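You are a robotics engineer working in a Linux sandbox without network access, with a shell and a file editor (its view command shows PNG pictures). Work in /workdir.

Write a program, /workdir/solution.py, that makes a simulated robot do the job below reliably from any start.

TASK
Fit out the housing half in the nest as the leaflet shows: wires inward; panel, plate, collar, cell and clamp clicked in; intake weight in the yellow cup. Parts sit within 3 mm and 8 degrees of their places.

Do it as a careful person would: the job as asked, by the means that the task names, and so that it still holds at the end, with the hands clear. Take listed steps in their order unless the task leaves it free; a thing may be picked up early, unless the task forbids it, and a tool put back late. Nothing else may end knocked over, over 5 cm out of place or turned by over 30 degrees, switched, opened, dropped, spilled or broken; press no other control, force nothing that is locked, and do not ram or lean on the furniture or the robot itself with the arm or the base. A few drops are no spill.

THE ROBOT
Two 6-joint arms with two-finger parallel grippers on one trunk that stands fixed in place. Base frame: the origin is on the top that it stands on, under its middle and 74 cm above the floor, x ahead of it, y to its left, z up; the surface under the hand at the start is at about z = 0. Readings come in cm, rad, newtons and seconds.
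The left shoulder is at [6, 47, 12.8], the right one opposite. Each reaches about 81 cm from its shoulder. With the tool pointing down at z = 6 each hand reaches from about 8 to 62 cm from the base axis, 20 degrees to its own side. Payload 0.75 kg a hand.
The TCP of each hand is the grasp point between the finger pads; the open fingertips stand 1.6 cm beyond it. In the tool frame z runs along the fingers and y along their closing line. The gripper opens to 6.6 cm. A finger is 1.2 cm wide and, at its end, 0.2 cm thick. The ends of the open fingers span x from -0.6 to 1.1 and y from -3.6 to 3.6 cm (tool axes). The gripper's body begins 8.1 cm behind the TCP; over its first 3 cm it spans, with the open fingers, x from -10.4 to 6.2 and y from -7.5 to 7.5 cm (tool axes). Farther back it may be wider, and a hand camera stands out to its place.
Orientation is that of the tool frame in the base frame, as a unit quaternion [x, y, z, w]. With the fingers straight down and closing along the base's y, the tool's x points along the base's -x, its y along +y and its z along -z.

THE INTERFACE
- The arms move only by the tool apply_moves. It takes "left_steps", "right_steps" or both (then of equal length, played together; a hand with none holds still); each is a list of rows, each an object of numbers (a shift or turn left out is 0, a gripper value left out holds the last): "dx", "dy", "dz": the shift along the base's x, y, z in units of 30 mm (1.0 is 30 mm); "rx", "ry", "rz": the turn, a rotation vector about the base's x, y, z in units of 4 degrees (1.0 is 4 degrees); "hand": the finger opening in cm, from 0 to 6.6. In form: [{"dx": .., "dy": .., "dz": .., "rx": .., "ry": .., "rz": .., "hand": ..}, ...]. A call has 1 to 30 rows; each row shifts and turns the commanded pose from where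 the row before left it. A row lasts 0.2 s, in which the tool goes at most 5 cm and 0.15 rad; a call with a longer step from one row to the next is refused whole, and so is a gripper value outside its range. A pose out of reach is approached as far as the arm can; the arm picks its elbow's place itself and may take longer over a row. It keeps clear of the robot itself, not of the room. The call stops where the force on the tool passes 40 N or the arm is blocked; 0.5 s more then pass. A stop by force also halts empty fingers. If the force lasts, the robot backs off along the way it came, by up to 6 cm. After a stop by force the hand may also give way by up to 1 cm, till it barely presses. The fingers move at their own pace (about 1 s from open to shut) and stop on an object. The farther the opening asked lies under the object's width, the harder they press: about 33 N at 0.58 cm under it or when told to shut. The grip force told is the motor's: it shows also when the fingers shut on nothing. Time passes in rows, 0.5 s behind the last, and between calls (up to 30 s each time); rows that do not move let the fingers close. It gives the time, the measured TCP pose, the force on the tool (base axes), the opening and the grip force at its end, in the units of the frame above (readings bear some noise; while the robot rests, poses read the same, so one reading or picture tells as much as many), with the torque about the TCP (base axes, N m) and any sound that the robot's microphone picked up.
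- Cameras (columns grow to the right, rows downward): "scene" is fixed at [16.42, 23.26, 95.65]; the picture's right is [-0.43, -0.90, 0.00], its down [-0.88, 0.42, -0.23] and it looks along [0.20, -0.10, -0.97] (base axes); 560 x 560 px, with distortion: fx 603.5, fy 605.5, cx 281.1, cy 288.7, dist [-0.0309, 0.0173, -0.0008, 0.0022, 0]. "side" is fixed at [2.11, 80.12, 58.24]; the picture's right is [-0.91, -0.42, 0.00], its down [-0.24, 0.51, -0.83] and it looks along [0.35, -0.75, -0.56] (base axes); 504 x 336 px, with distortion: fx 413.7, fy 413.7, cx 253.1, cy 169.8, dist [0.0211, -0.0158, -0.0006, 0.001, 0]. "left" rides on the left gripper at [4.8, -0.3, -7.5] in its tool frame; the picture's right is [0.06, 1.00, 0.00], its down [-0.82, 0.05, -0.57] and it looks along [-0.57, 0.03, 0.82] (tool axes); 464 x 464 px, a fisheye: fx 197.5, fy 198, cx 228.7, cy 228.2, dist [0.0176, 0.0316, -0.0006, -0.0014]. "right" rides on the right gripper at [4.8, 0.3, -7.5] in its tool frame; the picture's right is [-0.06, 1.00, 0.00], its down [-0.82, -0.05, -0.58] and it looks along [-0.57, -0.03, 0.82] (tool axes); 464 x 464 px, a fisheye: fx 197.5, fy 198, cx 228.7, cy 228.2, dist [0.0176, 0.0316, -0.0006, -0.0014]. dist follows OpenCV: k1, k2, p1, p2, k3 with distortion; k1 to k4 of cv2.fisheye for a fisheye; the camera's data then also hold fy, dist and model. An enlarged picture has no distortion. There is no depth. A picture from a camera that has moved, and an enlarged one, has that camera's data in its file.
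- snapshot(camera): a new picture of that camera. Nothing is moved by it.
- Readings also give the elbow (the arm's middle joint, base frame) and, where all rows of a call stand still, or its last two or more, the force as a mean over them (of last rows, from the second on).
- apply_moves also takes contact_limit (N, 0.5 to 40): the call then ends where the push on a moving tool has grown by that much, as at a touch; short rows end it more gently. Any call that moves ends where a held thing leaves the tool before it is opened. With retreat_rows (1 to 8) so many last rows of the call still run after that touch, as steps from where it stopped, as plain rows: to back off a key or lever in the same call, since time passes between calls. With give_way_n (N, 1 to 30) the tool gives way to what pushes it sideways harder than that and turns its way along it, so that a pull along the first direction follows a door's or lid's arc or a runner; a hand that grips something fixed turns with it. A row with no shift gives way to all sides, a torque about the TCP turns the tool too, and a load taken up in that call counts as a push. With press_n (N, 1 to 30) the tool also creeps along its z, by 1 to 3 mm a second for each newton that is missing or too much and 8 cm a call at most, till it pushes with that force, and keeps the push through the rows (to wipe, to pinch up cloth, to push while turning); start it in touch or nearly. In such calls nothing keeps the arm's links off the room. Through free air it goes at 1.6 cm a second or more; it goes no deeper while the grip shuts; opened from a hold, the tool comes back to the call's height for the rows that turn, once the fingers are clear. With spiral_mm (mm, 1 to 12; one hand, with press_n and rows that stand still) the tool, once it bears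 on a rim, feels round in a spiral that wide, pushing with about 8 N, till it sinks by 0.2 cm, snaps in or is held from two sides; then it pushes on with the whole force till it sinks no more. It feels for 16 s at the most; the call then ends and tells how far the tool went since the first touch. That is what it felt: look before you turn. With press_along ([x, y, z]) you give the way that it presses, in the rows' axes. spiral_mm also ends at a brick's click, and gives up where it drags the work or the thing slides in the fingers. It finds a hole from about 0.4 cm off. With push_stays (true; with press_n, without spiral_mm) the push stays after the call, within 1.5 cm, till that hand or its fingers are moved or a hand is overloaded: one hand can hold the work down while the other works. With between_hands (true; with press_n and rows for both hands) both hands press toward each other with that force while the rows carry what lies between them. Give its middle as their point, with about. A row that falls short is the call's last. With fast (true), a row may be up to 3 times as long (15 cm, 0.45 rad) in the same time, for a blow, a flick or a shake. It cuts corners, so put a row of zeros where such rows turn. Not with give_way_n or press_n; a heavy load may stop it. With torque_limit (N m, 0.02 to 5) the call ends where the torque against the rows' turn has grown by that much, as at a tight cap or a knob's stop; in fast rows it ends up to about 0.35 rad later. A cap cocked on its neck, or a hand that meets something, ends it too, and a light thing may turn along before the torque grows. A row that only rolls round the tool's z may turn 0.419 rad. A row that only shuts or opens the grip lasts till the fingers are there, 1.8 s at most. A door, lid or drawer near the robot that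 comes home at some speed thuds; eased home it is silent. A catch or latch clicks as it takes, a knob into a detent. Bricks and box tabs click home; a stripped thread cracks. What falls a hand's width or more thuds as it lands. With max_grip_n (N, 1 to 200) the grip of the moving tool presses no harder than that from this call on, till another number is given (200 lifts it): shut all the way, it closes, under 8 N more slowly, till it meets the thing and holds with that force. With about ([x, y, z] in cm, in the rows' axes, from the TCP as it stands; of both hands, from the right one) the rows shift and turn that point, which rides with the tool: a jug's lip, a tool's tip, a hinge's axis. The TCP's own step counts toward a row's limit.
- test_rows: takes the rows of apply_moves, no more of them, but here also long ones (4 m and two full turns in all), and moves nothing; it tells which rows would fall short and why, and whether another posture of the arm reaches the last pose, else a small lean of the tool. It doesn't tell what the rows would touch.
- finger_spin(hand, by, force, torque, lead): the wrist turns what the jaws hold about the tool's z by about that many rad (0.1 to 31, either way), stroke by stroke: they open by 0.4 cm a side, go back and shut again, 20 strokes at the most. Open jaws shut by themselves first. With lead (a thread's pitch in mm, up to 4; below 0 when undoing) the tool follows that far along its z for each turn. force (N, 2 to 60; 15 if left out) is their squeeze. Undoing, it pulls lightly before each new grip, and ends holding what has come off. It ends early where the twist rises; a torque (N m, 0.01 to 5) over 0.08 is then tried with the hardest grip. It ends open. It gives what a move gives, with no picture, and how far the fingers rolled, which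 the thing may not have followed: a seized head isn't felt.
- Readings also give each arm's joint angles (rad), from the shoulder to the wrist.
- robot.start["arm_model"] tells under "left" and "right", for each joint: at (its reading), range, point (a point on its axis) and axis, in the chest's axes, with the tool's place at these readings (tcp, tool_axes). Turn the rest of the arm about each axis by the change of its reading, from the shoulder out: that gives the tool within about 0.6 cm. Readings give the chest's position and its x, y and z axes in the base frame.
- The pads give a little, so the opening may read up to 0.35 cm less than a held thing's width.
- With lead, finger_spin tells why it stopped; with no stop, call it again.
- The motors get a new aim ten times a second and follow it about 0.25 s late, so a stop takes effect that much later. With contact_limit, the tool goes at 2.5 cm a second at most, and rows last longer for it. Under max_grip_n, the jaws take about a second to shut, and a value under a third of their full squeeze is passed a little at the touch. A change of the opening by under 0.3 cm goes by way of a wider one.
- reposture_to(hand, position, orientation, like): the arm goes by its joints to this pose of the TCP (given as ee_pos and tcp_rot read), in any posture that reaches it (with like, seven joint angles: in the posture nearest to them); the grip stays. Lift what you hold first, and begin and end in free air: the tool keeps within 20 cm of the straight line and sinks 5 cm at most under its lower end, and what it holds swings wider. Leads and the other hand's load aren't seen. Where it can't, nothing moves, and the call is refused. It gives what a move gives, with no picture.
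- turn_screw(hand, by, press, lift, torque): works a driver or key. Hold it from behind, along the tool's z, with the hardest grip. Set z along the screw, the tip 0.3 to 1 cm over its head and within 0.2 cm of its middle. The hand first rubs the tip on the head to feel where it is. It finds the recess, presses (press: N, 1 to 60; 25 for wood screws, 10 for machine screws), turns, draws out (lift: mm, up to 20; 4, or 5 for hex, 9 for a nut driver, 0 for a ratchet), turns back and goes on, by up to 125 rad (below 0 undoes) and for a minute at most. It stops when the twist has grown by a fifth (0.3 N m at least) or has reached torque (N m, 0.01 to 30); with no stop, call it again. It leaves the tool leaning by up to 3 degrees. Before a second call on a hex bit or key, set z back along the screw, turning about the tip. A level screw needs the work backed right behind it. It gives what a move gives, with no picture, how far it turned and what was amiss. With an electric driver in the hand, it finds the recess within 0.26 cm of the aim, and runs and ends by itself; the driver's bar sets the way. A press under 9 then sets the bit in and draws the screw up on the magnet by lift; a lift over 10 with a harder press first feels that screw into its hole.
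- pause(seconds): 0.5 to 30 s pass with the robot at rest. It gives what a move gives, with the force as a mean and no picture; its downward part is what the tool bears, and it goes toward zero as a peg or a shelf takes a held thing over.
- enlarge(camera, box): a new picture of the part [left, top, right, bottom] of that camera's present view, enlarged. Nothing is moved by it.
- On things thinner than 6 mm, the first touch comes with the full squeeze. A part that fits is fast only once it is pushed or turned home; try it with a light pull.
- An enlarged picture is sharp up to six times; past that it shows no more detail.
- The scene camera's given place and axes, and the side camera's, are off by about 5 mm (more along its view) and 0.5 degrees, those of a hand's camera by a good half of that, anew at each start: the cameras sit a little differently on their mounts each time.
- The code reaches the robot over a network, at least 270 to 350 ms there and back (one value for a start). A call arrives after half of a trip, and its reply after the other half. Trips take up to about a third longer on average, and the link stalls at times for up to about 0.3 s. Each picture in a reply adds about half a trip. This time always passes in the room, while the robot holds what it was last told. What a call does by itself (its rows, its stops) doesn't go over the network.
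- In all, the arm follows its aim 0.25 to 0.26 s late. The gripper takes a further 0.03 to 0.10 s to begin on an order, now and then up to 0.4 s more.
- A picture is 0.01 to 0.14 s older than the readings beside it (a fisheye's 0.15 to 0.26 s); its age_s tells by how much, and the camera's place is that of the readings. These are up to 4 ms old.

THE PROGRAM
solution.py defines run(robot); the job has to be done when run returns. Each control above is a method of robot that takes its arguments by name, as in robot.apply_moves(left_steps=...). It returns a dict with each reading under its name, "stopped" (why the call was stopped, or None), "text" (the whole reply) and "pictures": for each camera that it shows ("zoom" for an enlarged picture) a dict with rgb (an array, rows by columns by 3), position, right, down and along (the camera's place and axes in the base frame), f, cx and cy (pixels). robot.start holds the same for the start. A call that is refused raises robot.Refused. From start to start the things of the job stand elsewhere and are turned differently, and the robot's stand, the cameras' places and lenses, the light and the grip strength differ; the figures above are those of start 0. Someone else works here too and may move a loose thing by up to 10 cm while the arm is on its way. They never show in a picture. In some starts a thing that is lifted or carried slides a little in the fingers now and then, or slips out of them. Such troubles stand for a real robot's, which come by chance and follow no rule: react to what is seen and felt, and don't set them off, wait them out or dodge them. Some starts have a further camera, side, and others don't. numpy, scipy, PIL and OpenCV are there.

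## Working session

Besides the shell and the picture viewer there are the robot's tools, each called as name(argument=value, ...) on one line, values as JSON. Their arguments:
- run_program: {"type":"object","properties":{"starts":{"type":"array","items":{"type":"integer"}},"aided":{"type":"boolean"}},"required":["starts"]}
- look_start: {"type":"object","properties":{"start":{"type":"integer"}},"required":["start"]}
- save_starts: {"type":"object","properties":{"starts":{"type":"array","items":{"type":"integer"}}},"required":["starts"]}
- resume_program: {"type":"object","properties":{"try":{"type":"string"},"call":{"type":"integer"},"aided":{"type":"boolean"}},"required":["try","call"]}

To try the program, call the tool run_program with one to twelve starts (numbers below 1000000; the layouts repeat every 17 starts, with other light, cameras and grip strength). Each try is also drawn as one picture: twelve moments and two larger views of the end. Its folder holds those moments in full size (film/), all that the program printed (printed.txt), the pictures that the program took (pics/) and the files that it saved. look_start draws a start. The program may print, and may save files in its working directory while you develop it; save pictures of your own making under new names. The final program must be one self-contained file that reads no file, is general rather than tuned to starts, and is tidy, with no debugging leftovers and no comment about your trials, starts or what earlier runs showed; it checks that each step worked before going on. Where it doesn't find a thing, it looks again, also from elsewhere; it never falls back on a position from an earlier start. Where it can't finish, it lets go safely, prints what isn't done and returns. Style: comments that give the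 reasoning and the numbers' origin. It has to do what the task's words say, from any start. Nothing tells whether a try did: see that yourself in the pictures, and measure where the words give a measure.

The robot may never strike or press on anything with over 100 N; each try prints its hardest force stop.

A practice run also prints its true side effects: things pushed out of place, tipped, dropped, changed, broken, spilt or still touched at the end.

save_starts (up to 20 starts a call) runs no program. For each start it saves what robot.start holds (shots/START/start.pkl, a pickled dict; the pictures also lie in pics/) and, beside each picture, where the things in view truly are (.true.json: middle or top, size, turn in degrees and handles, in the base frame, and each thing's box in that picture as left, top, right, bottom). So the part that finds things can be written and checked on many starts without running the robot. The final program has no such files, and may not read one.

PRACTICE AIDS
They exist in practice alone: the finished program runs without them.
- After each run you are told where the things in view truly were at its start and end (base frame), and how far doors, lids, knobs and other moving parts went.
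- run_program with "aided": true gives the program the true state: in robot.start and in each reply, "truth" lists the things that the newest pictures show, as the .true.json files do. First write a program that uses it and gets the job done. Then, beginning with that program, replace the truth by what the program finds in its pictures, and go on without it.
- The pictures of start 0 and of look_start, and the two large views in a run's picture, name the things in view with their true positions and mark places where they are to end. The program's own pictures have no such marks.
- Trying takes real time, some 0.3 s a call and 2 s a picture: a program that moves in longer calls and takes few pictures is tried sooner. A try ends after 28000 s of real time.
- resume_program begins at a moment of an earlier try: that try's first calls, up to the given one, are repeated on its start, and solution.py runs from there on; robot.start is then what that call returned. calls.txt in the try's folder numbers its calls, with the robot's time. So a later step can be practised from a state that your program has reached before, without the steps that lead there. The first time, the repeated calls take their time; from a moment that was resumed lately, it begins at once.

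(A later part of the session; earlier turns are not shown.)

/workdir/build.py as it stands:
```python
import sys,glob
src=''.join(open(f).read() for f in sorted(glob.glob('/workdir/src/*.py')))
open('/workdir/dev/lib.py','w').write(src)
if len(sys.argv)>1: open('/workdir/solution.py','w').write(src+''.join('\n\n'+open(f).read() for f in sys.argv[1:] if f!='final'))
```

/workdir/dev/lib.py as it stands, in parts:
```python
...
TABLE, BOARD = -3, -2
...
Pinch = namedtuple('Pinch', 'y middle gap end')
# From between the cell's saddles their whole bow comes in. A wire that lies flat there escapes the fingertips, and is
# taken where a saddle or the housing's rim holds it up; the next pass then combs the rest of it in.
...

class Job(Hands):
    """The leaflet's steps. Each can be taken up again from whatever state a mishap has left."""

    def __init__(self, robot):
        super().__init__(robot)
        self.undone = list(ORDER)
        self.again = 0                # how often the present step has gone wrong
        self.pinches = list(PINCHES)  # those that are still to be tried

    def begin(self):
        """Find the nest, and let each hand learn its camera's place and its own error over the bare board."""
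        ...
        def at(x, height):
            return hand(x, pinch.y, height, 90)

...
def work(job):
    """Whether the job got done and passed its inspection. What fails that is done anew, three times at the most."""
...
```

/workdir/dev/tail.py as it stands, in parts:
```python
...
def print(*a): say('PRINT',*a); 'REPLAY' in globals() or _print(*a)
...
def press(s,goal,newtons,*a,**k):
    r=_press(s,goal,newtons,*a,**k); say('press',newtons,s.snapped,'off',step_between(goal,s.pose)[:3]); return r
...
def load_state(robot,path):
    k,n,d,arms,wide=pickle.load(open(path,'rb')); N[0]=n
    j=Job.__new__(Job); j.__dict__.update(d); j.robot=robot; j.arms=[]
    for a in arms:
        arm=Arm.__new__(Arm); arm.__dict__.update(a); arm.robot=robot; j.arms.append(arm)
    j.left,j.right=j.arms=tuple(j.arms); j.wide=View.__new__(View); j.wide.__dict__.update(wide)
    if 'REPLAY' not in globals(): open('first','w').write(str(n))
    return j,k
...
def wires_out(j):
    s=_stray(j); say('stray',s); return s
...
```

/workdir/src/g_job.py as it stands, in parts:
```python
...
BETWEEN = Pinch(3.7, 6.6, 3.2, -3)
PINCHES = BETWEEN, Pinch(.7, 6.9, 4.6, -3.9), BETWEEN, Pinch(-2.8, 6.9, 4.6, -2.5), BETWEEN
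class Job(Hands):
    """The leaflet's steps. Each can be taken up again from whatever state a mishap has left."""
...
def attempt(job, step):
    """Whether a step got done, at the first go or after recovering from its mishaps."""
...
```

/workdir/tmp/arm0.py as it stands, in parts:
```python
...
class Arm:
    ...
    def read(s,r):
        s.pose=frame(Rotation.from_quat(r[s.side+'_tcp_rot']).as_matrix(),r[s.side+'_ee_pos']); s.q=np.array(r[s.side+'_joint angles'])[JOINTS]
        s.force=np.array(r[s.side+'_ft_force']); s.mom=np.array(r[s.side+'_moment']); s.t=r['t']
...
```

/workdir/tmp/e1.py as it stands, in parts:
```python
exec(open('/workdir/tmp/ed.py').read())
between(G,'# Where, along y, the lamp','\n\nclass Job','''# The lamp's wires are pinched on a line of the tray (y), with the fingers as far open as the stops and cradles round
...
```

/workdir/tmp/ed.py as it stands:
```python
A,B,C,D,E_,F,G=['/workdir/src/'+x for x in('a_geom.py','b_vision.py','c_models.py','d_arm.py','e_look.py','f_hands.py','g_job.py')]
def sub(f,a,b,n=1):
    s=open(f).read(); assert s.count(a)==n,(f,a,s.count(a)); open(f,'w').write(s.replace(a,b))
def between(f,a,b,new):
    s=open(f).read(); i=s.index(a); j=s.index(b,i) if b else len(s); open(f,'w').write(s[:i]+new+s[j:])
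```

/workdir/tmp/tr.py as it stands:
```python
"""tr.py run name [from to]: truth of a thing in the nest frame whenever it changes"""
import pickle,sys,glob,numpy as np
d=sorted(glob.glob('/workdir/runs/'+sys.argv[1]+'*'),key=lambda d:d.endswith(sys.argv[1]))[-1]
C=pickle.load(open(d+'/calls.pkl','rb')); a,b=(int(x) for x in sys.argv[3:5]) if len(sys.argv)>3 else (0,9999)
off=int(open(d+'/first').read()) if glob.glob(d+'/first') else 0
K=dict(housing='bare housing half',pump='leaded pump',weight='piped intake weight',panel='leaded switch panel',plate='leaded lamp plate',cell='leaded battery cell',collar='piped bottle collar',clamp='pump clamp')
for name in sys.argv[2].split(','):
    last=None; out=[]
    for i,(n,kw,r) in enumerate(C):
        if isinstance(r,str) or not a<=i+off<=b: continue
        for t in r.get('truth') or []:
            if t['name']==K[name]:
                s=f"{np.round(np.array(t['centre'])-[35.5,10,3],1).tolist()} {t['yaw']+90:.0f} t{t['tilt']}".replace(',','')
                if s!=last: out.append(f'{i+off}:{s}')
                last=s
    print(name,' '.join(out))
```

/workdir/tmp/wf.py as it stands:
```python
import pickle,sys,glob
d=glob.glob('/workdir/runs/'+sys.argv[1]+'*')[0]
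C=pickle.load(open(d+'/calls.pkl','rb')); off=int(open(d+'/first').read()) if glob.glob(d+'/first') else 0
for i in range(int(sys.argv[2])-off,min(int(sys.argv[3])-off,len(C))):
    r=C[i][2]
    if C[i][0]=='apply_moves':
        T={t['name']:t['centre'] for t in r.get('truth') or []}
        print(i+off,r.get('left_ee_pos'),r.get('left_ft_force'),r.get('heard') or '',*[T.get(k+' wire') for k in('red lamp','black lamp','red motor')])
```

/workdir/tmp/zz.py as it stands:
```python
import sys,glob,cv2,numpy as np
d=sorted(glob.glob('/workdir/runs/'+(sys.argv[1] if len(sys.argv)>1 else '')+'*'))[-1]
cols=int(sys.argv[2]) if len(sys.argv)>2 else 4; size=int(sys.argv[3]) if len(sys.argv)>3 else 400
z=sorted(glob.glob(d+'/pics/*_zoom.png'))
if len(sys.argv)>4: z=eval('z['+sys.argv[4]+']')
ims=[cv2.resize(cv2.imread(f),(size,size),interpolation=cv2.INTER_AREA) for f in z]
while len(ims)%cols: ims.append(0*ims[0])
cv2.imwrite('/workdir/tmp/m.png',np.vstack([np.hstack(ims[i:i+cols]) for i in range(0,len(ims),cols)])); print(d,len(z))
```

resume_program(try="061_start255", call=219, aided=true)

```text
start 255: the program ran to its end; ended at 632 s after 16 calls; force stops 0; side effects: none; picture: runs/064_start255/film.png
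truly, at the start (base frame, cm): bare housing half middle [39.2, 32.5, 0.8], turned -82.0 degrees; leaded pump middle [46.7, 9.7, 3.0], turned -90.0 degrees; piped intake weight middle [40.7, -3.6, 1.7], turned 90.0 degrees; leaded switch panel middle [46.7, 19.4, 3.0], turned -90.0 degrees; leaded lamp plate middle [46.7, 0.5, 3.0], turned -90.0 degrees; leaded battery cell middle [41.7, 13.8, 2.5], turned -180.0 degrees; piped bottle collar middle [44.3, 4.2, 3.0], turned -90.0 degrees; pump clamp middle [19.4, 30.8, 1.3], turned -78.0 degrees; crank case middle [35.5, -13.5, 3.6], turned -90.0 degrees; diaphragm holder middle [27.0, -16.5, 0.7], turned -90.0 degrees; short intake tube middle [41.2, 1.4, 2.0]; large motor middle [44.0, -13.5, 3.2], turned -90.0 degrees; wobble plate middle [37.0, -21.5, 0.9], turned -90.0 degrees; red cell wire middle [43.4, 12.2, 1.7]; short feed tube middle [46.9, 5.0, 3.3]; black motor wire middle [48.7, 16.5, 2.2]
truly, at the end (base frame, cm): bare housing half middle [29.6, 10.0, 2.0], turned -90.0 degrees; leaded pump middle [35.6, 9.7, 3.0], turned -90.0 degrees; piped intake weight middle [29.6, -3.7, 1.7], turned 90.0 degrees; leaded switch panel middle [35.6, 19.3, 3.0], turned -90.0 degrees; leaded lamp plate middle [35.6, 0.4, 3.0], turned -90.0 degrees; leaded battery cell middle [25.7, 18.2, 2.5], turned -90.0 degrees; piped bottle collar middle [33.1, 4.2, 3.0], turned -89.0 degrees; pump clamp middle [35.6, 11.3, 3.4], turned -90.0 degrees; diaphragm holder middle [27.0, -16.5, 0.7], turned -90.0 degrees; wobble plate middle [37.0, -21.5, 0.9], turned -90.0 degrees; crank case middle [35.5, -13.5, 3.6], turned -90.0 degrees; brass cam middle [45.0, -21.5, 0.6], turned -90.0 degrees; valve plate middle [44.5,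 -43.5, 0.6], turned -90.0 degrees; large motor middle [44.0, -13.5, 3.2], turned -90.0 degrees; short intake tube middle [30.1, 1.4, 2.0]
```

```bash
cd /workdir; grep -v ' fit ' runs/064_start255/log.txt; python3 tmp/zz.py 064 3 600
```

```text
219 STEP tuck_wires
220 stray True
226 settle 1 [-0.12  0.07  0.14]
227 press 2 True off [ 0.07 -0.07  0.16]
228 fingers left 0.03 -> 0.0 tip [ 6.73  3.68 -1.97 -0.31 -0.19 90.17]
230 fingers left 2.5 -> 2.49 tip [-2.81  3.66  1.16 -0.21 -0.25 89.88]
234 stray False
235 stray False
/workdir/runs/064_start255 4
```

View /workdir/tmp/m.png

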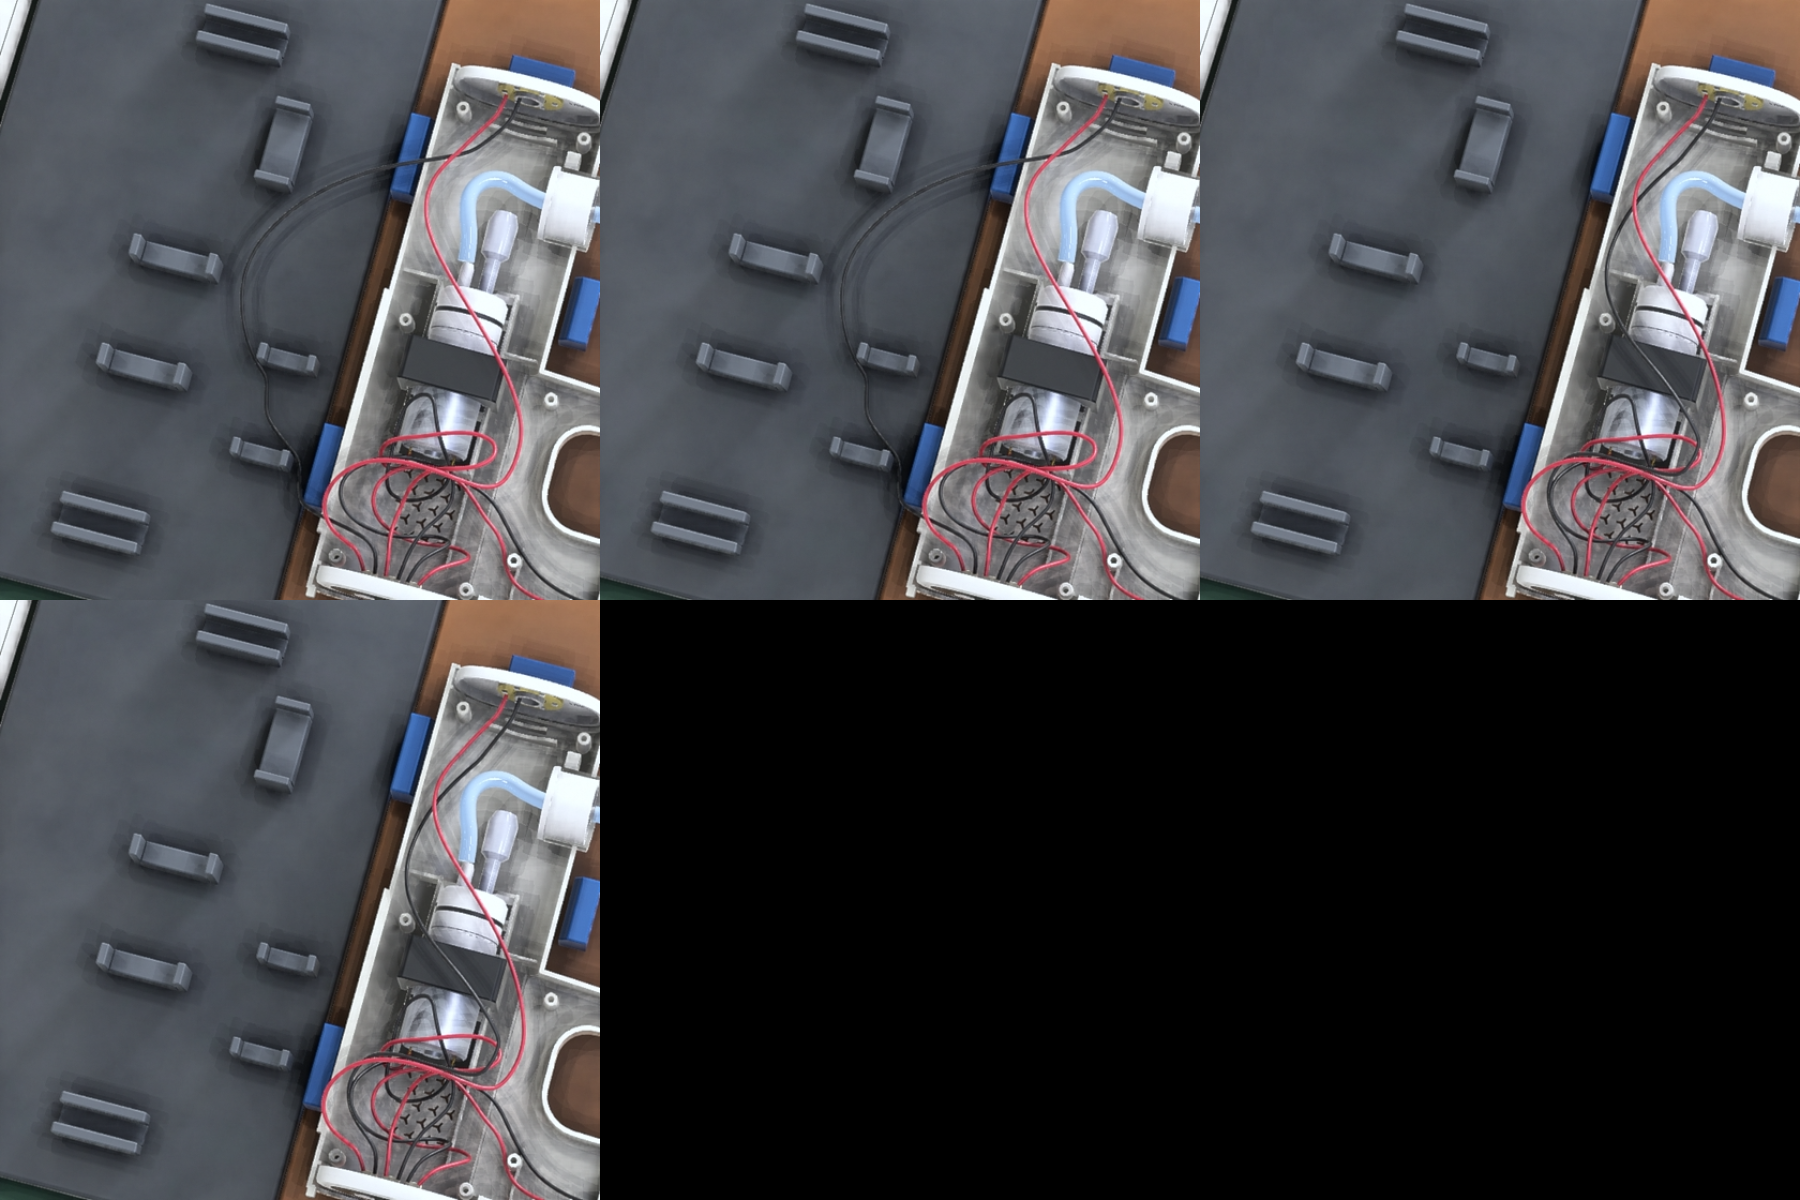

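```bash
cd /workdir && diff <(sed -n '/def draw_in/,/def put_back/p' src_v12/g_job.py) <(sed -n '/def draw_in/,/def put_back/p' src/g_job.py); cat > tmp/main.py <<'E'
def main(robot):
    j,k=load_state(robot,'/workdir/runs/061_start255/state_265.pkl'); N[0]=219; open('first','w').write('219')
    j.pinches=[BETWEEN,PINCHES[1],BETWEEN]
    attempt(j,Job.tuck_wires); j.wires_out()
E
python3 build.py dev/tail.py tmp/main.py
```

```text
1,2c1,2
<     def draw_in(self, y):
<         """Pinch the wires where they cross this line of the tray, and lay them across the barrel."""
---
>     def draw_in(self, pinch):
>         """Pinch the wires on the tray, and lay them across the barrel."""
4c4
<             return hand(x, y, height, 90)
---
>             return hand(x, pinch.y, height, 90)
6,8c6,7
<         # With this opening and middle, the fingers just fit between the blue stop and the pump's cradle.
<         arm, gap, middle = self.left, 3.2, 6.6
<         arm.move(at(8, 6), at(8, 3), gap=gap, speed=15, wobble=1.3)
---
>         arm = self.left
>         arm.move(at(8, 6), at(8, 3), gap=pinch.gap, speed=15, wobble=1.3)
10,14c9,15
<         # The motor's wires stand out over the rim in loops. They are brushed in first, or a finger would drag them down.
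<         arm.move(at(8, .8), at(3.5, .8), at(middle, .8), speed=4)
<         settle({arm: at(middle, BOARD + .4)}, .2)
<         # A wire that lies flat is only 1.5 mm high, so the fingertips have to touch the tray.
<         arm.press(at(middle, BOARD - .1), 2)
---
>         if pinch is BETWEEN:
>             # Here the motor's wires loop out over the rim. They are brushed in first, or a finger would drag them down.
>             arm.move(at(8, .8), at(3.5, .8), speed=4)
>         arm.move(at(pinch.middle, .8), speed=4)
>         settle({arm: at(pinch.middle, BOARD + .4)}, .2)
>         # The wires may hang very low, so the fingertips touch the tray.
>         arm.press(at(pinch.middle, BOARD - .1), 2)
19d19
<             # Taken about as far as its mirror image in the line between its ends (x = 2), a wire does not go taut.
21c21
<             arm.move(at(middle - 1, 2.2), at(-2.7, 2.2), at(-3, .9), speed=4)
---
>             arm.move(at(pinch.middle - 1, 2.2), at(pinch.end + .3, 2.2), at(pinch.end, .9), speed=4)
24c24
<             arm.fingers(2.5)
---
>             arm.fingers(max(2.5, arm.gap + .5))
```

resume_program(try="061_start255", call=219, aided=true)

```text
start 255: the program ran to its end; ended at 636 s after 17 calls; force stops 0; side effects: none; picture: runs/065_start255/film.png
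truly, at the start (base frame, cm): bare housing half middle [39.2, 32.5, 0.8], turned -82.0 degrees; leaded pump middle [46.7, 9.7, 3.0], turned -90.0 degrees; piped intake weight middle [40.7, -3.6, 1.7], turned 90.0 degrees; leaded switch panel middle [46.7, 19.4, 3.0], turned -90.0 degrees; leaded lamp plate middle [46.7, 0.5, 3.0], turned -90.0 degrees; leaded battery cell middle [41.7, 13.8, 2.5], turned -180.0 degrees; piped bottle collar middle [44.3, 4.2, 3.0], turned -90.0 degrees; pump clamp middle [19.4, 30.8, 1.3], turned -78.0 degrees; crank case middle [35.5, -13.5, 3.6], turned -90.0 degrees; diaphragm holder middle [27.0, -16.5, 0.7], turned -90.0 degrees; short intake tube middle [41.2, 1.4, 2.0]; large motor middle [44.0, -13.5, 3.2], turned -90.0 degrees; wobble plate middle [37.0, -21.5, 0.9], turned -90.0 degrees; red cell wire middle [43.4, 12.2, 1.7]; short feed tube middle [46.9, 5.0, 3.3]; black motor wire middle [48.7, 16.5, 2.2]
truly, at the end (base frame, cm): bare housing half middle [29.6, 10.0, 2.0], turned -90.0 degrees; leaded pump middle [35.6, 9.7, 3.0], turned -90.0 degrees; piped intake weight middle [29.6, -3.7, 1.7], turned 90.0 degrees; leaded switch panel middle [35.6, 19.3, 3.0], turned -90.0 degrees; leaded lamp plate middle [35.6, 0.4, 3.0], turned -90.0 degrees; leaded battery cell middle [25.7, 18.2, 2.5], turned -90.0 degrees; piped bottle collar middle [33.1, 4.2, 3.0], turned -89.0 degrees; pump clamp middle [35.6, 11.3, 3.4], turned -90.0 degrees; diaphragm holder middle [27.0, -16.5, 0.7], turned -90.0 degrees; wobble plate middle [37.0, -21.5, 0.9], turned -90.0 degrees; crank case middle [35.5, -13.5, 3.6], turned -90.0 degrees; brass cam middle [45.0, -21.5, 0.6], turned -90.0 degrees; valve plate middle [44.5,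 -43.5, 0.6], turned -90.0 degrees; large motor middle [44.0, -13.5, 3.2], turned -90.0 degrees; short intake tube middle [30.1, 1.4, 2.0]
```

```bash
cd /workdir && grep -v ' fit ' runs/065_start255/log.txt; sed -i 's/j.pinches=.*/j.pinches=[PINCHES[1],BETWEEN]/' tmp/main.py; python3 build.py dev/tail.py tmp/main.py
```

```text
219 STEP tuck_wires
220 stray True
227 settle 2 [ 0.09 -0.05  0.25]
228 press 2 True off [0.03 0.05 0.12]
229 fingers left 0 -> 0.0 tip [ 6.67  3.72 -1.96 -0.17  0.07 90.09]
231 fingers left 2.5 -> 2.51 tip [-2.77  3.62  1.09 -0.57 -0.   89.96]
235 stray False
236 stray False
```

resume_program(try="061_start255", call=219, aided=true)

```text
start 255: the program ran to its end; ended at 665 s after 25 calls; force stops 0; side effects: none; picture: runs/066_start255/film.png
truly, at the start (base frame, cm): bare housing half middle [39.2, 32.5, 0.8], turned -82.0 degrees; leaded pump middle [46.7, 9.7, 3.0], turned -90.0 degrees; piped intake weight middle [40.7, -3.6, 1.7], turned 90.0 degrees; leaded switch panel middle [46.7, 19.4, 3.0], turned -90.0 degrees; leaded lamp plate middle [46.7, 0.5, 3.0], turned -90.0 degrees; leaded battery cell middle [41.7, 13.8, 2.5], turned -180.0 degrees; piped bottle collar middle [44.3, 4.2, 3.0], turned -90.0 degrees; pump clamp middle [19.4, 30.8, 1.3], turned -78.0 degrees; crank case middle [35.5, -13.5, 3.6], turned -90.0 degrees; diaphragm holder middle [27.0, -16.5, 0.7], turned -90.0 degrees; short intake tube middle [41.2, 1.4, 2.0]; large motor middle [44.0, -13.5, 3.2], turned -90.0 degrees; wobble plate middle [37.0, -21.5, 0.9], turned -90.0 degrees; red cell wire middle [43.4, 12.2, 1.7]; short feed tube middle [46.9, 5.0, 3.3]; black motor wire middle [48.7, 16.5, 2.2]
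truly, at the end (base frame, cm): bare housing half middle [29.6, 10.0, 2.0], turned -90.0 degrees; leaded pump middle [35.6, 9.7, 3.0], turned -90.0 degrees; piped intake weight middle [29.6, -3.7, 1.7], turned 90.0 degrees; leaded switch panel middle [35.6, 19.3, 3.0], turned -90.0 degrees; leaded lamp plate middle [35.6, 0.4, 3.0], turned -90.0 degrees; leaded battery cell middle [25.7, 18.2, 2.5], turned -90.0 degrees; piped bottle collar middle [33.1, 4.2, 3.0], turned -89.0 degrees; pump clamp middle [35.6, 11.3, 3.4], turned -90.0 degrees; diaphragm holder middle [27.0, -16.5, 0.7], turned -90.0 degrees; wobble plate middle [37.0, -21.5, 0.9], turned -90.0 degrees; crank case middle [35.5, -13.5, 3.6], turned -90.0 degrees; brass cam middle [45.0, -21.5, 0.6], turned -90.0 degrees; valve plate middle [44.5, -43.5, 0.6], turned -90.0 degrees; large motor middle [44.0, -13.5, 3.2], turned -90.0 degrees; short intake tube middle [30.1, 1.4, 2.0]
tuck_wires: the left hand has met something
```

```bash
cd /workdir; grep -v ' fit ' runs/066_start255/log.txt; python3 tmp/tr.py 066 housing; python3 tmp/zz.py 066 4 450
```

```text
219 STEP tuck_wires
220 stray True
226 PRINT tuck_wires: the left hand has met something
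230 stray True
236 settle 1 [-0.03  0.1  -0.04]
237 press 2 True off [-0.05 -0.04  0.42]
238 fingers left 0 -> 0.02 tip [ 6.61  3.68 -1.67 -0.25  0.09 90.34]
240 fingers left 2.5 -> 2.51 tip [-2.73  3.58  1.19 -0.32  0.03 90.22]
244 stray True
housing 219:[-5.9 0.0 -1.0] 0 t0
/workdir/runs/066_start255 4
```

View /workdir/tmp/m.png

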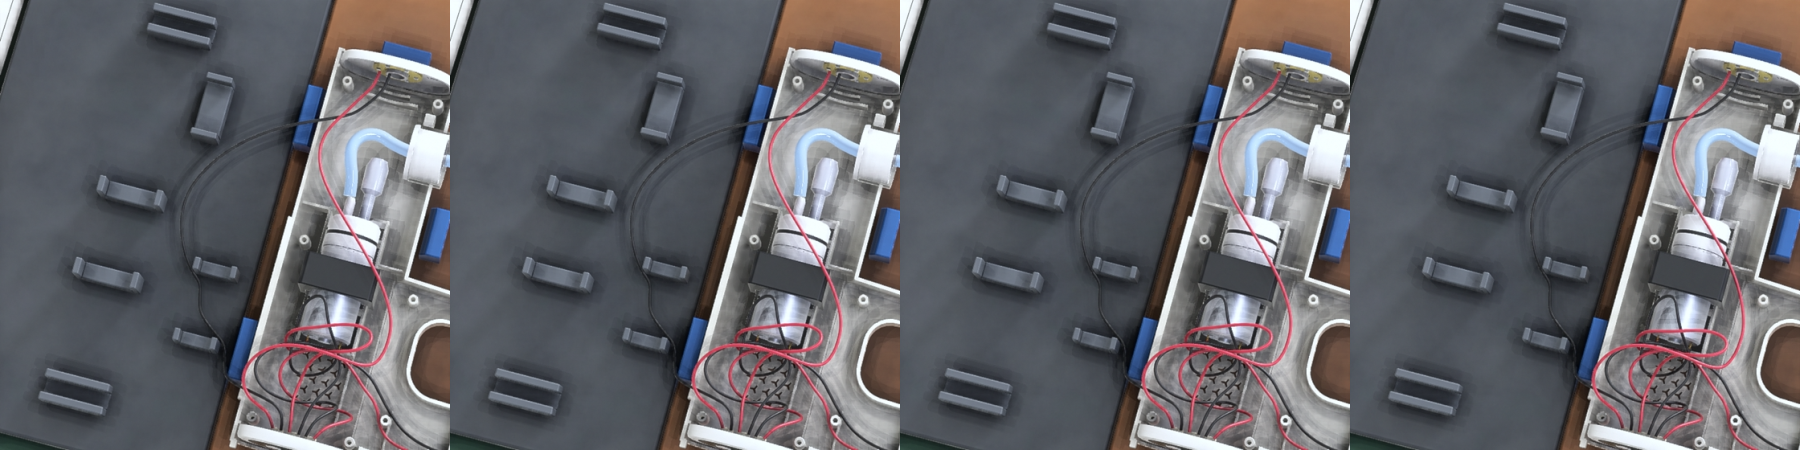

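```bash
cd /workdir && for d in runs/061* runs/06[2-6]*; do echo $d; awk '/STEP tuck/{t=1} t&&/press 2/{p=$0; getline; print "   ",p," ## ",$0}' $d/log.txt | cut -c1-130; done; python3 tmp/wf.py 066 220 244 | cut -c1-90; python3 tmp/wf.py 061_start255 206 256 | cut -c1-90; sed -n '/^def settle/,/^def [a-rt-z]\|^class/p' src/d_arm.py
```

```text
runs/061_start237
    196 press 2 True off [-0.05 -0.08  0.09]  ##  197 fingers left 0 -> 0.0 tip [ 6.59  3.59 -2.02  0.06 -0.06 90.09]
runs/061_start248
    240 press 2 True off [-0.09  0.1   0.07]  ##  241 fingers left 0 -> 0.0 tip [ 6.52  3.79 -2.03 -0.03  0.3  90.21]
runs/061_start249
    211 press 2 True off [-0.    0.09  0.3 ]  ##  212 fingers left 0 -> 0.01 tip [ 6.68  3.77 -1.83 -0.46  0.11 89.92]
runs/061_start250
    427 press 2 True off [-0.05  0.01  0.15]  ##  428 fingers left 0 -> 0.0 tip [ 6.59  3.68 -1.94 -0.22  0.1  89.77]
    440 press 2 True off [0.09 0.05 0.23]  ##  441 fingers left 0 -> 0.0 tip [ 6.74  3.7  -1.88 -0.29 -0.12 90.24]
    453 press 2 True off [-0.05  0.13  0.07]  ##  454 fingers left 0 -> 0.01 tip [ 6.54 -0.52 -2.02  0.07 -0.01 90.05]
    466 press 2 True off [0.   0.09 0.05]  ##  467 fingers left 0 -> 0.0 tip [ 6.63  3.78 -2.06 -0.   -0.13 90.03]
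runs/061_start251
    217 press 2 True off [ 0.01 -0.06  0.18]  ##  218 fingers left 0 -> 0.0 tip [ 6.61  3.68 -1.91 -0.19  0.13 90.13]
runs/061_start252
    212 press 2 True off [-0.08  0.06  0.2 ]  ##  213 fingers left 0 -> 0.0 tip [ 6.54  3.72 -1.89 -0.1   0.13 89.89]
runs/061_start253
    258 press 2 True off [-0.02  0.03  0.16]  ##  259 fingers left 0 -> 0.0 tip [ 6.59  3.7  -1.94 -0.1   0.09 90.11]
runs/061_start254
    241 press 2 True off [ 0.02 -0.06  0.28]  ##  242 fingers left 0 -> 0.01 tip [ 6.65  3.64 -1.86 -0.41  0.15 89.88]
runs/061_start255
    212 press 2 True off [-0.04  0.09  0.21]  ##  213 fingers left 0 -> 0.02 tip [ 6.58  3.77 -1.87 -0.04 -0.   89.81]
    226 press 2 True off [-0.04  0.06  0.18]  ##  227 fingers left 0 -> 0.0 tip [ 6.66  3.7  -1.91 -0.27 -0.05 90.04]
    241 press 2 True off [0.07 0.01 0.17]  ##  242 fingers left 0 -> 0.01 tip [ 6.75 -0.65 -1.93 -0.16  0.29 89.89]
    255 press 2 True off [0.03 0.05 0.27]  ##  256 fingers left 0 -> 0.03 tip [ 6.58  3.69 -1.8  -0.01 -0.   90.23]
runs/061_start256
    237 press 2 True off [0.03 0.03 0.21]  ##  238 fingers left 0 -> 0.0 tip [ 6.69  3.72 -1.91 -0.2  -0.06 90.07]
runs/061_start257
    225 press 2 True off [-0.12  0.05  0.17]  ##  226 fingers left 0 -> 0.0 tip [ 6.5   3.75 -1.91 -0.09 -0.13 89.83]
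runs/061_start258
    215 press 2 True off [0.02 0.06 0.21]  ##  216 fingers left 0 -> 0.0 tip [ 6.64  3.77 -1.89 -0.16  0.13 90.01]
runs/062_start255
    214 press 2 True off [-0.06 -0.02  0.09]  ##  215 fingers left 0 -> 0.01 tip [ 6.53  3.74 -2.   -0.08  0.1  89.67]
runs/063_start250
    428 press 2 True off [-0.04  0.03  0.19]  ##  429 fingers left 0 -> 0.03 tip [ 6.59  3.71 -1.91 -0.13  0.02 89.82]
    441 press 2 True off [-0.17  0.09  0.03]  ##  442 fingers left 0 -> 2.62 tip [ 6.38  1.22 -2.07  0.62 -0.59 90.39]
    455 press 2 True off [0.04 0.12 0.12]  ##  456 fingers left 0 -> 0.01 tip [ 6.67  3.78 -2.   -0.29  0.29 90.  ]
    469 press 2 True off [0.04 0.05 0.36]  ##  470 fingers left 0 -> 0.01 tip [ 6.89 -2.82 -1.73 -0.15  0.14 90.14]
    510 press 2 False off [ 0.   -0.04  0.13]  ##  511 fingers left 0 -> 0.0 tip [ 6.54  3.57 -1.94 -0.07  0.14 90.03]
runs/064_start255
    227 press 2 True off [ 0.07 -0.07  0.16]  ##  228 fingers left 0.03 -> 0.0 tip [ 6.73  3.68 -1.97 -0.31 -0.19 90.17]
runs/065_start255
    228 press 2 True off [0.03 0.05 0.12]  ##  229 fingers left 0 -> 0.0 tip [ 6.67  3.72 -1.96 -0.17  0.07 90.09]
runs/066_start255
    237 press 2 True off [-0.05 -0.04  0.42]  ##  238 fingers left 0 -> 0.02 tip [ 6.61  3.68 -1.67 -0.25  0.09 90.34]
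221 [43.5, 10.4, 7.19] [14.5, -15.3, 0.1]  [36.1, 11.0, 4.2] [40.3, 10.2, 2.5] [35.6, 15.1
222 [43.44, 10.11, 7.49] [5.7, -4.8, 0.1]  [36.1, 11.0, 4.2] [40.3, 10.2, 2.5] [35.6, 15.1
224 [42.32, 10.18, 5.15] [15.1, -14.3, -1.4]  [36.1, 11.0, 4.2] [40.3, 10.2, 2.5] [35.6, 1
225 [42.42, 10.08, 4.43] [-9.2, 8.9, 5.6]  [36.1, 11.0, 4.2] [40.3, 10.2, 2.5] [35.6, 15.1
226 [42.52, 10.04, 4.42] [-3.3, 4.5, 15.5]  [36.1, 11.0, 4.2] [40.3, 10.2, 2.5] [35.6, 15.
227 [42.35, 10.22, 8.07] [1.8, -0.5, -7.1]  [36.1, 11.0, 4.2] [40.3, 10.2, 2.5] [35.6, 15.
228 [42.27, 10.19, 11.36] [-0.7, 0.8, -7.3]  [36.1, 11.0, 4.2] [40.3, 10.2, 2.5] [35.6, 15
229 [15.43, 63.56, 30.8] [-2.3, -4.0, -7.3]  None None None
231 [43.26, 13.26, 7.79] [14.0, -11.8, -1.7]  [36.1, 11.0, 4.2] [40.3, 10.2, 2.5] [35.6, 1
232 [43.26, 13.06, 8.05] [-5.7, 3.9, -2.4]  [36.1, 11.0, 4.2] [40.3, 10.2, 2.5] [35.6, 15.
234 [39.27, 13.11, 5.28] [11.9, -12.7, -2.2]  [36.1, 11.0, 4.2] [40.3, 10.2, 2.5] [35.6, 1
235 [42.16, 13.15, 6.04] [-10.8, 10.2, -0.7]  [36.1, 11.0, 4.2] [40.3, 10.2, 2.5] [35.6, 1
236 [42.05, 13.23, 3.1] [-1.6, 0.3, -2.8]  [36.1, 11.0, 4.2] [40.3, 10.2, 2.5] [35.6, 15.1
237 [42.03, 13.09, 3.06] [-1.8, 1.5, 0.2]  [36.1, 11.0, 4.2] [40.3, 10.2, 2.5] [35.6, 15.1
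238 [42.08, 13.11, 3.07] [-1.3, 0.9, -0.4]  [36.1, 11.0, 4.2] [40.3, 10.2, 2.5] [35.6, 15.
239 [32.7, 12.95, 5.94] [7.1, -9.6, 0.3]  [36.1, 11.0, 4.2] [40.3, 10.2, 2.5] [35.2, 15.2,
240 [32.69, 12.94, 5.93] [6.1, -8.4, -0.7]  [35.9, 11.0, 4.0] [40.3, 10.2, 2.5] [35.4, 15.
241 [32.68, 12.92, 10.11] [0.5, -0.3, -7.4]  [35.9, 11.0, 4.0] [40.3, 10.2, 2.5] [35.4, 15
242 [32.92, 12.76, 13.73] [0.6, -1.4, -6.7]  [35.9, 11.0, 4.0] [40.3, 10.2, 2.5] [35.4, 15
243 [15.75, 63.48, 30.91] [-2.2, -5.3, -8.7]  None None None
207 [43.65, 13.52, 7.95] [13.9, -13.5, -1.5]  [40.6, 10.8, 2.5] [40.3, 10.0, 2.5] [37.9, 1
208 [43.76, 13.31, 8.51] [-5.2, 4.2, -2.1]  [40.6, 10.8, 2.5] [40.3, 10.0, 2.5] [37.9, 15.
210 [41.92, 13.14, 5.83] [-10.0, 9.2, -1.0]  [40.6, 10.8, 2.5] [40.3, 10.0, 2.5] [37.5, 15
211 [42.03, 13.11, 2.97] [5.0, -4.4, -1.0]  [40.6, 10.8, 2.5] [40.3, 10.0, 2.5] [37.5, 15.
212 [42.04, 13.18, 2.87] [-3.2, 3.1, -0.2]  [40.6, 10.8, 2.5] [40.3, 10.0, 2.5] [37.5, 15.
213 [42.06, 13.17, 2.89] [-7.3, 6.0, 0.0]  [40.6, 10.8, 2.5] [40.3, 10.1, 2.5] [37.5, 15.2
214 [32.62, 13.03, 5.95] [6.6, -6.7, 1.1]  [36.3, 10.6, 4.3] [40.3, 10.1, 2.5] [35.1, 15.1
215 [32.56, 13.04, 5.8] [6.5, -7.9, 0.7]  [36.9, 10.7, 4.2] [40.3, 10.2, 2.5] [35.5, 15.2,
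216 [32.45, 13.22, 9.89] [1.0, -1.0, -7.8]  [36.5, 10.9, 5.6] [40.3, 10.2, 2.5] [35.6, 15.
217 [32.57, 13.2, 13.34] [1.2, -0.8, -7.0]  [36.1, 11.0, 4.2] [40.3, 10.2, 2.5] [35.6, 15.
218 [15.51, 63.66, 30.51] [-2.4, -3.6, -8.5]  None None None
220 [43.56, 13.32, 7.36] [14.4, -13.8, -0.6]  [36.1, 11.0, 4.2] [40.3, 10.2, 2.5] [35.6, 1
221 [43.51, 13.06, 7.49] [12.2, -10.5, 0.3]  [36.1, 11.0, 4.2] [40.3, 10.2, 2.5] [35.6, 15
223 [41.91, 13.02, 6.23] [-9.8, 9.5, -0.8]  [36.1, 11.0, 4.2] [40.3, 10.2, 2.5] [35.6, 15.
224 [42.05, 13.04, 3.59] [5.9, -4.6, 0.7]  [36.1, 11.0, 4.2] [40.3, 10.2, 2.5] [35.6, 15.1
225 [41.93, 13.17, 3.13] [2.3, -1.9, -1.0]  [36.1, 11.0, 4.2] [40.3, 10.2, 2.5] [35.6, 15.
226 [42.03, 13.13, 2.84] [-2.1, 3.0, 1.1]  [36.1, 11.0, 4.2] [40.3, 10.2, 2.5] [35.6, 15.1
227 [42.12, 13.07, 2.85] [-1.8, 1.5, -0.4]  [36.1, 11.0, 4.2] [40.3, 10.2, 2.5] [35.6, 15.
228 [32.61, 12.87, 5.93] [7.5, -9.1, -0.1]  [36.0, 11.0, 4.1] [40.3, 10.2, 2.5] [35.1, 15.
229 [32.6, 12.86, 5.92] [7.2, -8.3, -0.9]  [36.0, 11.0, 4.1] [40.3, 10.2, 2.5] [35.3, 15.3
230 [32.53, 13.02, 9.94] [1.1, -0.5, -6.3]  [36.0, 11.0, 4.1] [40.3, 10.2, 2.5] [35.3, 15.
231 [32.56, 12.99, 13.42] [0.8, -0.7, -5.9]  [36.0, 11.0, 4.1] [40.3, 10.2, 2.5] [35.3, 15
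232 [15.77, 63.41, 30.53] [-2.0, -4.5, -8.5]  None None None
234 [43.48, 8.84, 7.44] [16.5, -16.5, 0.5]  [36.0, 11.0, 4.1] [40.3, 10.2, 2.5] [35.3, 15.
235 [43.39, 8.52, 7.68] [11.2, -10.5, 1.7]  [36.0, 11.0, 4.1] [40.3, 10.2, 2.5] [35.3, 15.
237 [41.84, 8.9, 6.19] [-11.8, 11.9, -0.7]  [36.0, 11.0, 4.1] [40.3, 10.2, 2.5] [35.3, 15.
238 [41.92, 8.98, 3.43] [-4.3, 5.4, -0.9]  [36.0, 11.0, 4.1] [40.2, 10.2, 2.4] [35.3, 15.3
239 [41.8, 8.78, 3.21] [-0.1, -0.1, -1.4]  [36.0, 11.0, 4.1] [40.2, 10.2, 2.3] [35.3, 15.3
240 [42.07, 8.62, 3.35] [2.4, -3.1, -1.0]  [36.0, 11.0, 4.1] [40.2, 10.2, 2.3] [35.3, 15.3
241 [42.08, 8.75, 2.9] [2.9, -3.5, 1.2]  [36.0, 11.0, 4.1] [40.2, 10.2, 2.2] [35.3, 15.3, 
242 [42.16, 8.7, 2.9] [5.1, -4.1, 0.9]  [36.0, 11.0, 4.1] [40.0, 10.1, 2.2] [35.3, 15.3, 4
243 [32.62, 8.55, 5.99] [6.0, -8.8, 0.9]  [36.0, 11.0, 4.1] [40.2, 10.2, 2.3] [35.3, 15.3,
244 [32.6, 8.53, 5.95] [6.3, -8.0, -0.5]  [36.0, 11.0, 4.1] [40.2, 10.2, 2.3] [35.3, 15.2,
245 [32.66, 8.6, 9.86] [0.1, -0.8, -6.9]  [35.9, 11.0, 4.1] [40.2, 10.2, 2.3] [35.4, 15.2,
246 [32.79, 8.42, 13.27] [-0.2, -0.1, -7.8]  [35.9, 11.0, 4.1] [40.2, 10.2, 2.3] [35.4, 15
247 [15.67, 63.39, 30.59] [-2.2, -4.2, -7.9]  None None None
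249 [43.56, 13.3, 7.46] [14.7, -13.2, -1.7]  [35.9, 11.0, 4.1] [40.2, 10.2, 2.3] [35.4, 15
250 [43.6, 12.94, 7.74] [9.1, -8.7, 2.0]  [35.9, 11.0, 4.1] [40.2, 10.2, 2.3] [35.4, 15.2,
252 [41.75, 13.19, 6.14] [-10.9, 10.0, 0.1]  [35.9, 11.0, 4.1] [40.2, 10.2, 2.3] [35.4, 15
253 [41.9, 13.33, 3.07] [2.6, -2.4, -1.7]  [35.9, 11.0, 4.1] [40.2, 10.2, 2.3] [35.4, 15.2
254 [42.0, 13.12, 3.12] [0.8, -0.6, -3.3]  [35.9, 11.0, 4.1] [40.2, 10.2, 2.3] [35.4, 15.2
255 [42.1, 13.15, 2.93] [-1.8, 2.6, -0.6]  [35.9, 11.0, 4.1] [40.2, 10.2, 2.3] [35.4, 15.2
def settle(goals, within=.15, height=.5):
    """Let each arm come to rest in free air, `within` cm of its pose; height counts by the given factor.
    A landing scatters by about 0.8 mm, so it may take several. One that stays far off has met something."""
    sags = {arm: arm.sag for arm in goals}
    for landing, wobble in enumerate((1.3, 1.2, 1.1, 1.1, 1.2, 1.1, 1.1, 1.1)):
        if goals:
            move({arm: [goal] for arm, goal in goals.items()}, speed=4, wobble=wobble)
            goals = {arm: goal for arm, goal in goals.items() if not arm.is_at(goal, within, height)}
        for arm in goals:
            if landing and np.linalg.norm((arm.sag - sags[arm])[:3]) > .7:
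                arm.sag = sags[arm]
                raise Blocked(f'the {arm.side} hand has met something')


def take(robot, camera, box=None):
```

```bash
cd /workdir && cat > tmp/e2.py <<'E'
exec(open('/workdir/tmp/ed.py').read())
between(G,"# From between the cell's saddles","\n\nclass Job",'''# From between the cell's saddles their whole bow comes in. A wire that hugs the housing there is first taken where it
# arches over the rim; the next pass then combs the rest of it in.
BETWEEN, ARCH = Pinch(3.7, 6.6, 3.2, -3), Pinch(-2.5, 6.7, 4.6, -2.5)
PINCHES = BETWEEN, BETWEEN, ARCH, BETWEEN, ARCH, BETWEEN
''')
sub(G,'''        # The wires may hang very low, so the fingertips touch the tray.
        arm.press(at(pinch.middle, BOARD - .1), 2)
''','''        # A wire that lies flat escapes unless the fingertips touch the tray, and the joints may stick 4 mm short.
        arm.press(at(pinch.middle, BOARD - .4), 3)
''')
E
python3 tmp/e2.py && cat > tmp/main.py <<'E'
def main(robot):
    if robot.start['t']<800: j,k=load_state(robot,'/workdir/runs/061_start255/state_265.pkl'); N[0]=219; open('first','w').write('219')
    else: j,k=load_state(robot,'/workdir/runs/061_start250/state_418.pkl')
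    j.pinches=list(PINCHES); j.undone=['wires']; Job.begin=lambda j:None
    print(work(j)); attempt(j,Job.finish)
E
python3 build.py dev/tail.py tmp/main.py
```

```text
(no output)
```

resume_program(try="061_start255", call=219, aided=true)

```text
start 255: the program ran to its end; ended at 635 s after 19 calls; force stops 0; side effects: none; picture: runs/067_start255/film.png
truly, at the start (base frame, cm): bare housing half middle [39.2, 32.5, 0.8], turned -82.0 degrees; leaded pump middle [46.7, 9.7, 3.0], turned -90.0 degrees; piped intake weight middle [40.7, -3.6, 1.7], turned 90.0 degrees; leaded switch panel middle [46.7, 19.4, 3.0], turned -90.0 degrees; leaded lamp plate middle [46.7, 0.5, 3.0], turned -90.0 degrees; leaded battery cell middle [41.7, 13.8, 2.5], turned -180.0 degrees; piped bottle collar middle [44.3, 4.2, 3.0], turned -90.0 degrees; pump clamp middle [19.4, 30.8, 1.3], turned -78.0 degrees; crank case middle [35.5, -13.5, 3.6], turned -90.0 degrees; diaphragm holder middle [27.0, -16.5, 0.7], turned -90.0 degrees; short intake tube middle [41.2, 1.4, 2.0]; large motor middle [44.0, -13.5, 3.2], turned -90.0 degrees; wobble plate middle [37.0, -21.5, 0.9], turned -90.0 degrees; red cell wire middle [43.4, 12.2, 1.7]; short feed tube middle [46.9, 5.0, 3.3]; black motor wire middle [48.7, 16.5, 2.2]
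truly, at the end (base frame, cm): bare housing half middle [29.6, 10.0, 2.0], turned -90.0 degrees; leaded pump middle [35.6, 9.7, 3.0], turned -90.0 degrees; piped intake weight middle [29.6, -3.7, 1.7], turned 90.0 degrees; leaded switch panel middle [35.6, 19.3, 3.0], turned -90.0 degrees; leaded lamp plate middle [35.6, 0.4, 3.0], turned -90.0 degrees; leaded battery cell middle [25.7, 18.2, 2.5], turned -90.0 degrees; piped bottle collar middle [33.1, 4.2, 3.0], turned -89.0 degrees; pump clamp middle [35.6, 11.3, 3.4], turned -90.0 degrees; diaphragm holder middle [27.0, -16.5, 0.7], turned -90.0 degrees; wobble plate middle [37.0, -21.5, 0.9], turned -90.0 degrees; crank case middle [35.5, -13.5, 3.6], turned -90.0 degrees; brass cam middle [45.0, -21.5, 0.6], turned -90.0 degrees; valve plate middle [44.5, -43.5, 0.6], turned -90.0 degrees; large motor middle [44.0, -13.5, 3.2], turned -90.0 degrees; short intake tube middle [30.1, 1.4, 2.0]
faults []
True
```

resume_program(try="061_start250", call=418, aided=true)

```text
start 250: the program ran to its end; ended at 1454 s after 114 calls; force stops 0; side effects: none; picture: runs/068_start250/film.png
truly, at the start (base frame, cm): bare housing half middle [40.9, 35.4, 0.8], turned -66.0 degrees; leaded pump middle [46.7, 9.7, 3.0], turned -90.0 degrees; piped intake weight middle [40.7, -3.6, 1.7], turned 90.0 degrees; leaded switch panel middle [46.7, 19.4, 3.0], turned -90.0 degrees; leaded lamp plate middle [46.7, 0.5, 3.0], turned -90.0 degrees; leaded battery cell middle [41.7, 13.8, 2.5], turned -180.0 degrees; piped bottle collar middle [44.3, 4.2, 3.0], turned -90.0 degrees; pump clamp middle [14.6, 17.2, 1.3], turned -116.0 degrees; short intake tube middle [41.2, 1.4, 2.0]; crank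 case middle [35.5, -13.5, 3.6], turned -90.0 degrees; diaphragm holder middle [27.0, -16.5, 0.7], turned -90.0 degrees; black motor wire middle [48.7, 16.5, 2.2]; red motor wire middle [49.8, 16.6, 2.0]; large motor middle [44.0, -13.5, 3.2], turned -90.0 degrees; short feed tube middle [46.9, 5.0, 3.3]; red cell wire middle [43.4, 12.2, 1.7]
truly, at the end (base frame, cm): bare housing half middle [29.5, 9.9, 2.0], turned -90.0 degrees; leaded pump middle [35.5, 9.7, 3.0], turned -90.0 degrees; piped intake weight middle [29.7, -3.7, 1.7], turned 91.0 degrees; leaded switch panel middle [35.4, 19.3, 3.0], turned -90.0 degrees; leaded lamp plate middle [35.5, 0.4, 3.0], turned -89.0 degrees; leaded battery cell middle [25.6, 18.1, 2.6], turned -90.0 degrees; piped bottle collar middle [33.1, 4.1, 3.0], turned -89.0 degrees; pump clamp middle [35.5, 11.3, 3.4], turned -90.0 degrees; diaphragm holder middle [27.0, -16.5, 0.7], turned -90.0 degrees; wobble plate middle [37.0, -21.5, 0.9], turned -90.0 degrees; crank case middle [35.5, -13.5, 3.6], turned -90.0 degrees; brass cam middle [45.0, -21.5, 0.6], turned -90.0 degrees; large motor middle [44.0, -13.5, 3.2], turned -90.0 degrees; valve plate middle [44.5, -43.5, 0.6], turned -90.0 degrees; pump head middle [44.5, -52.5, 1.2], turned -90.0 degrees; short intake tube middle [30.1, 1.3, 2.0]
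faults ['housing']
faults []
True
```

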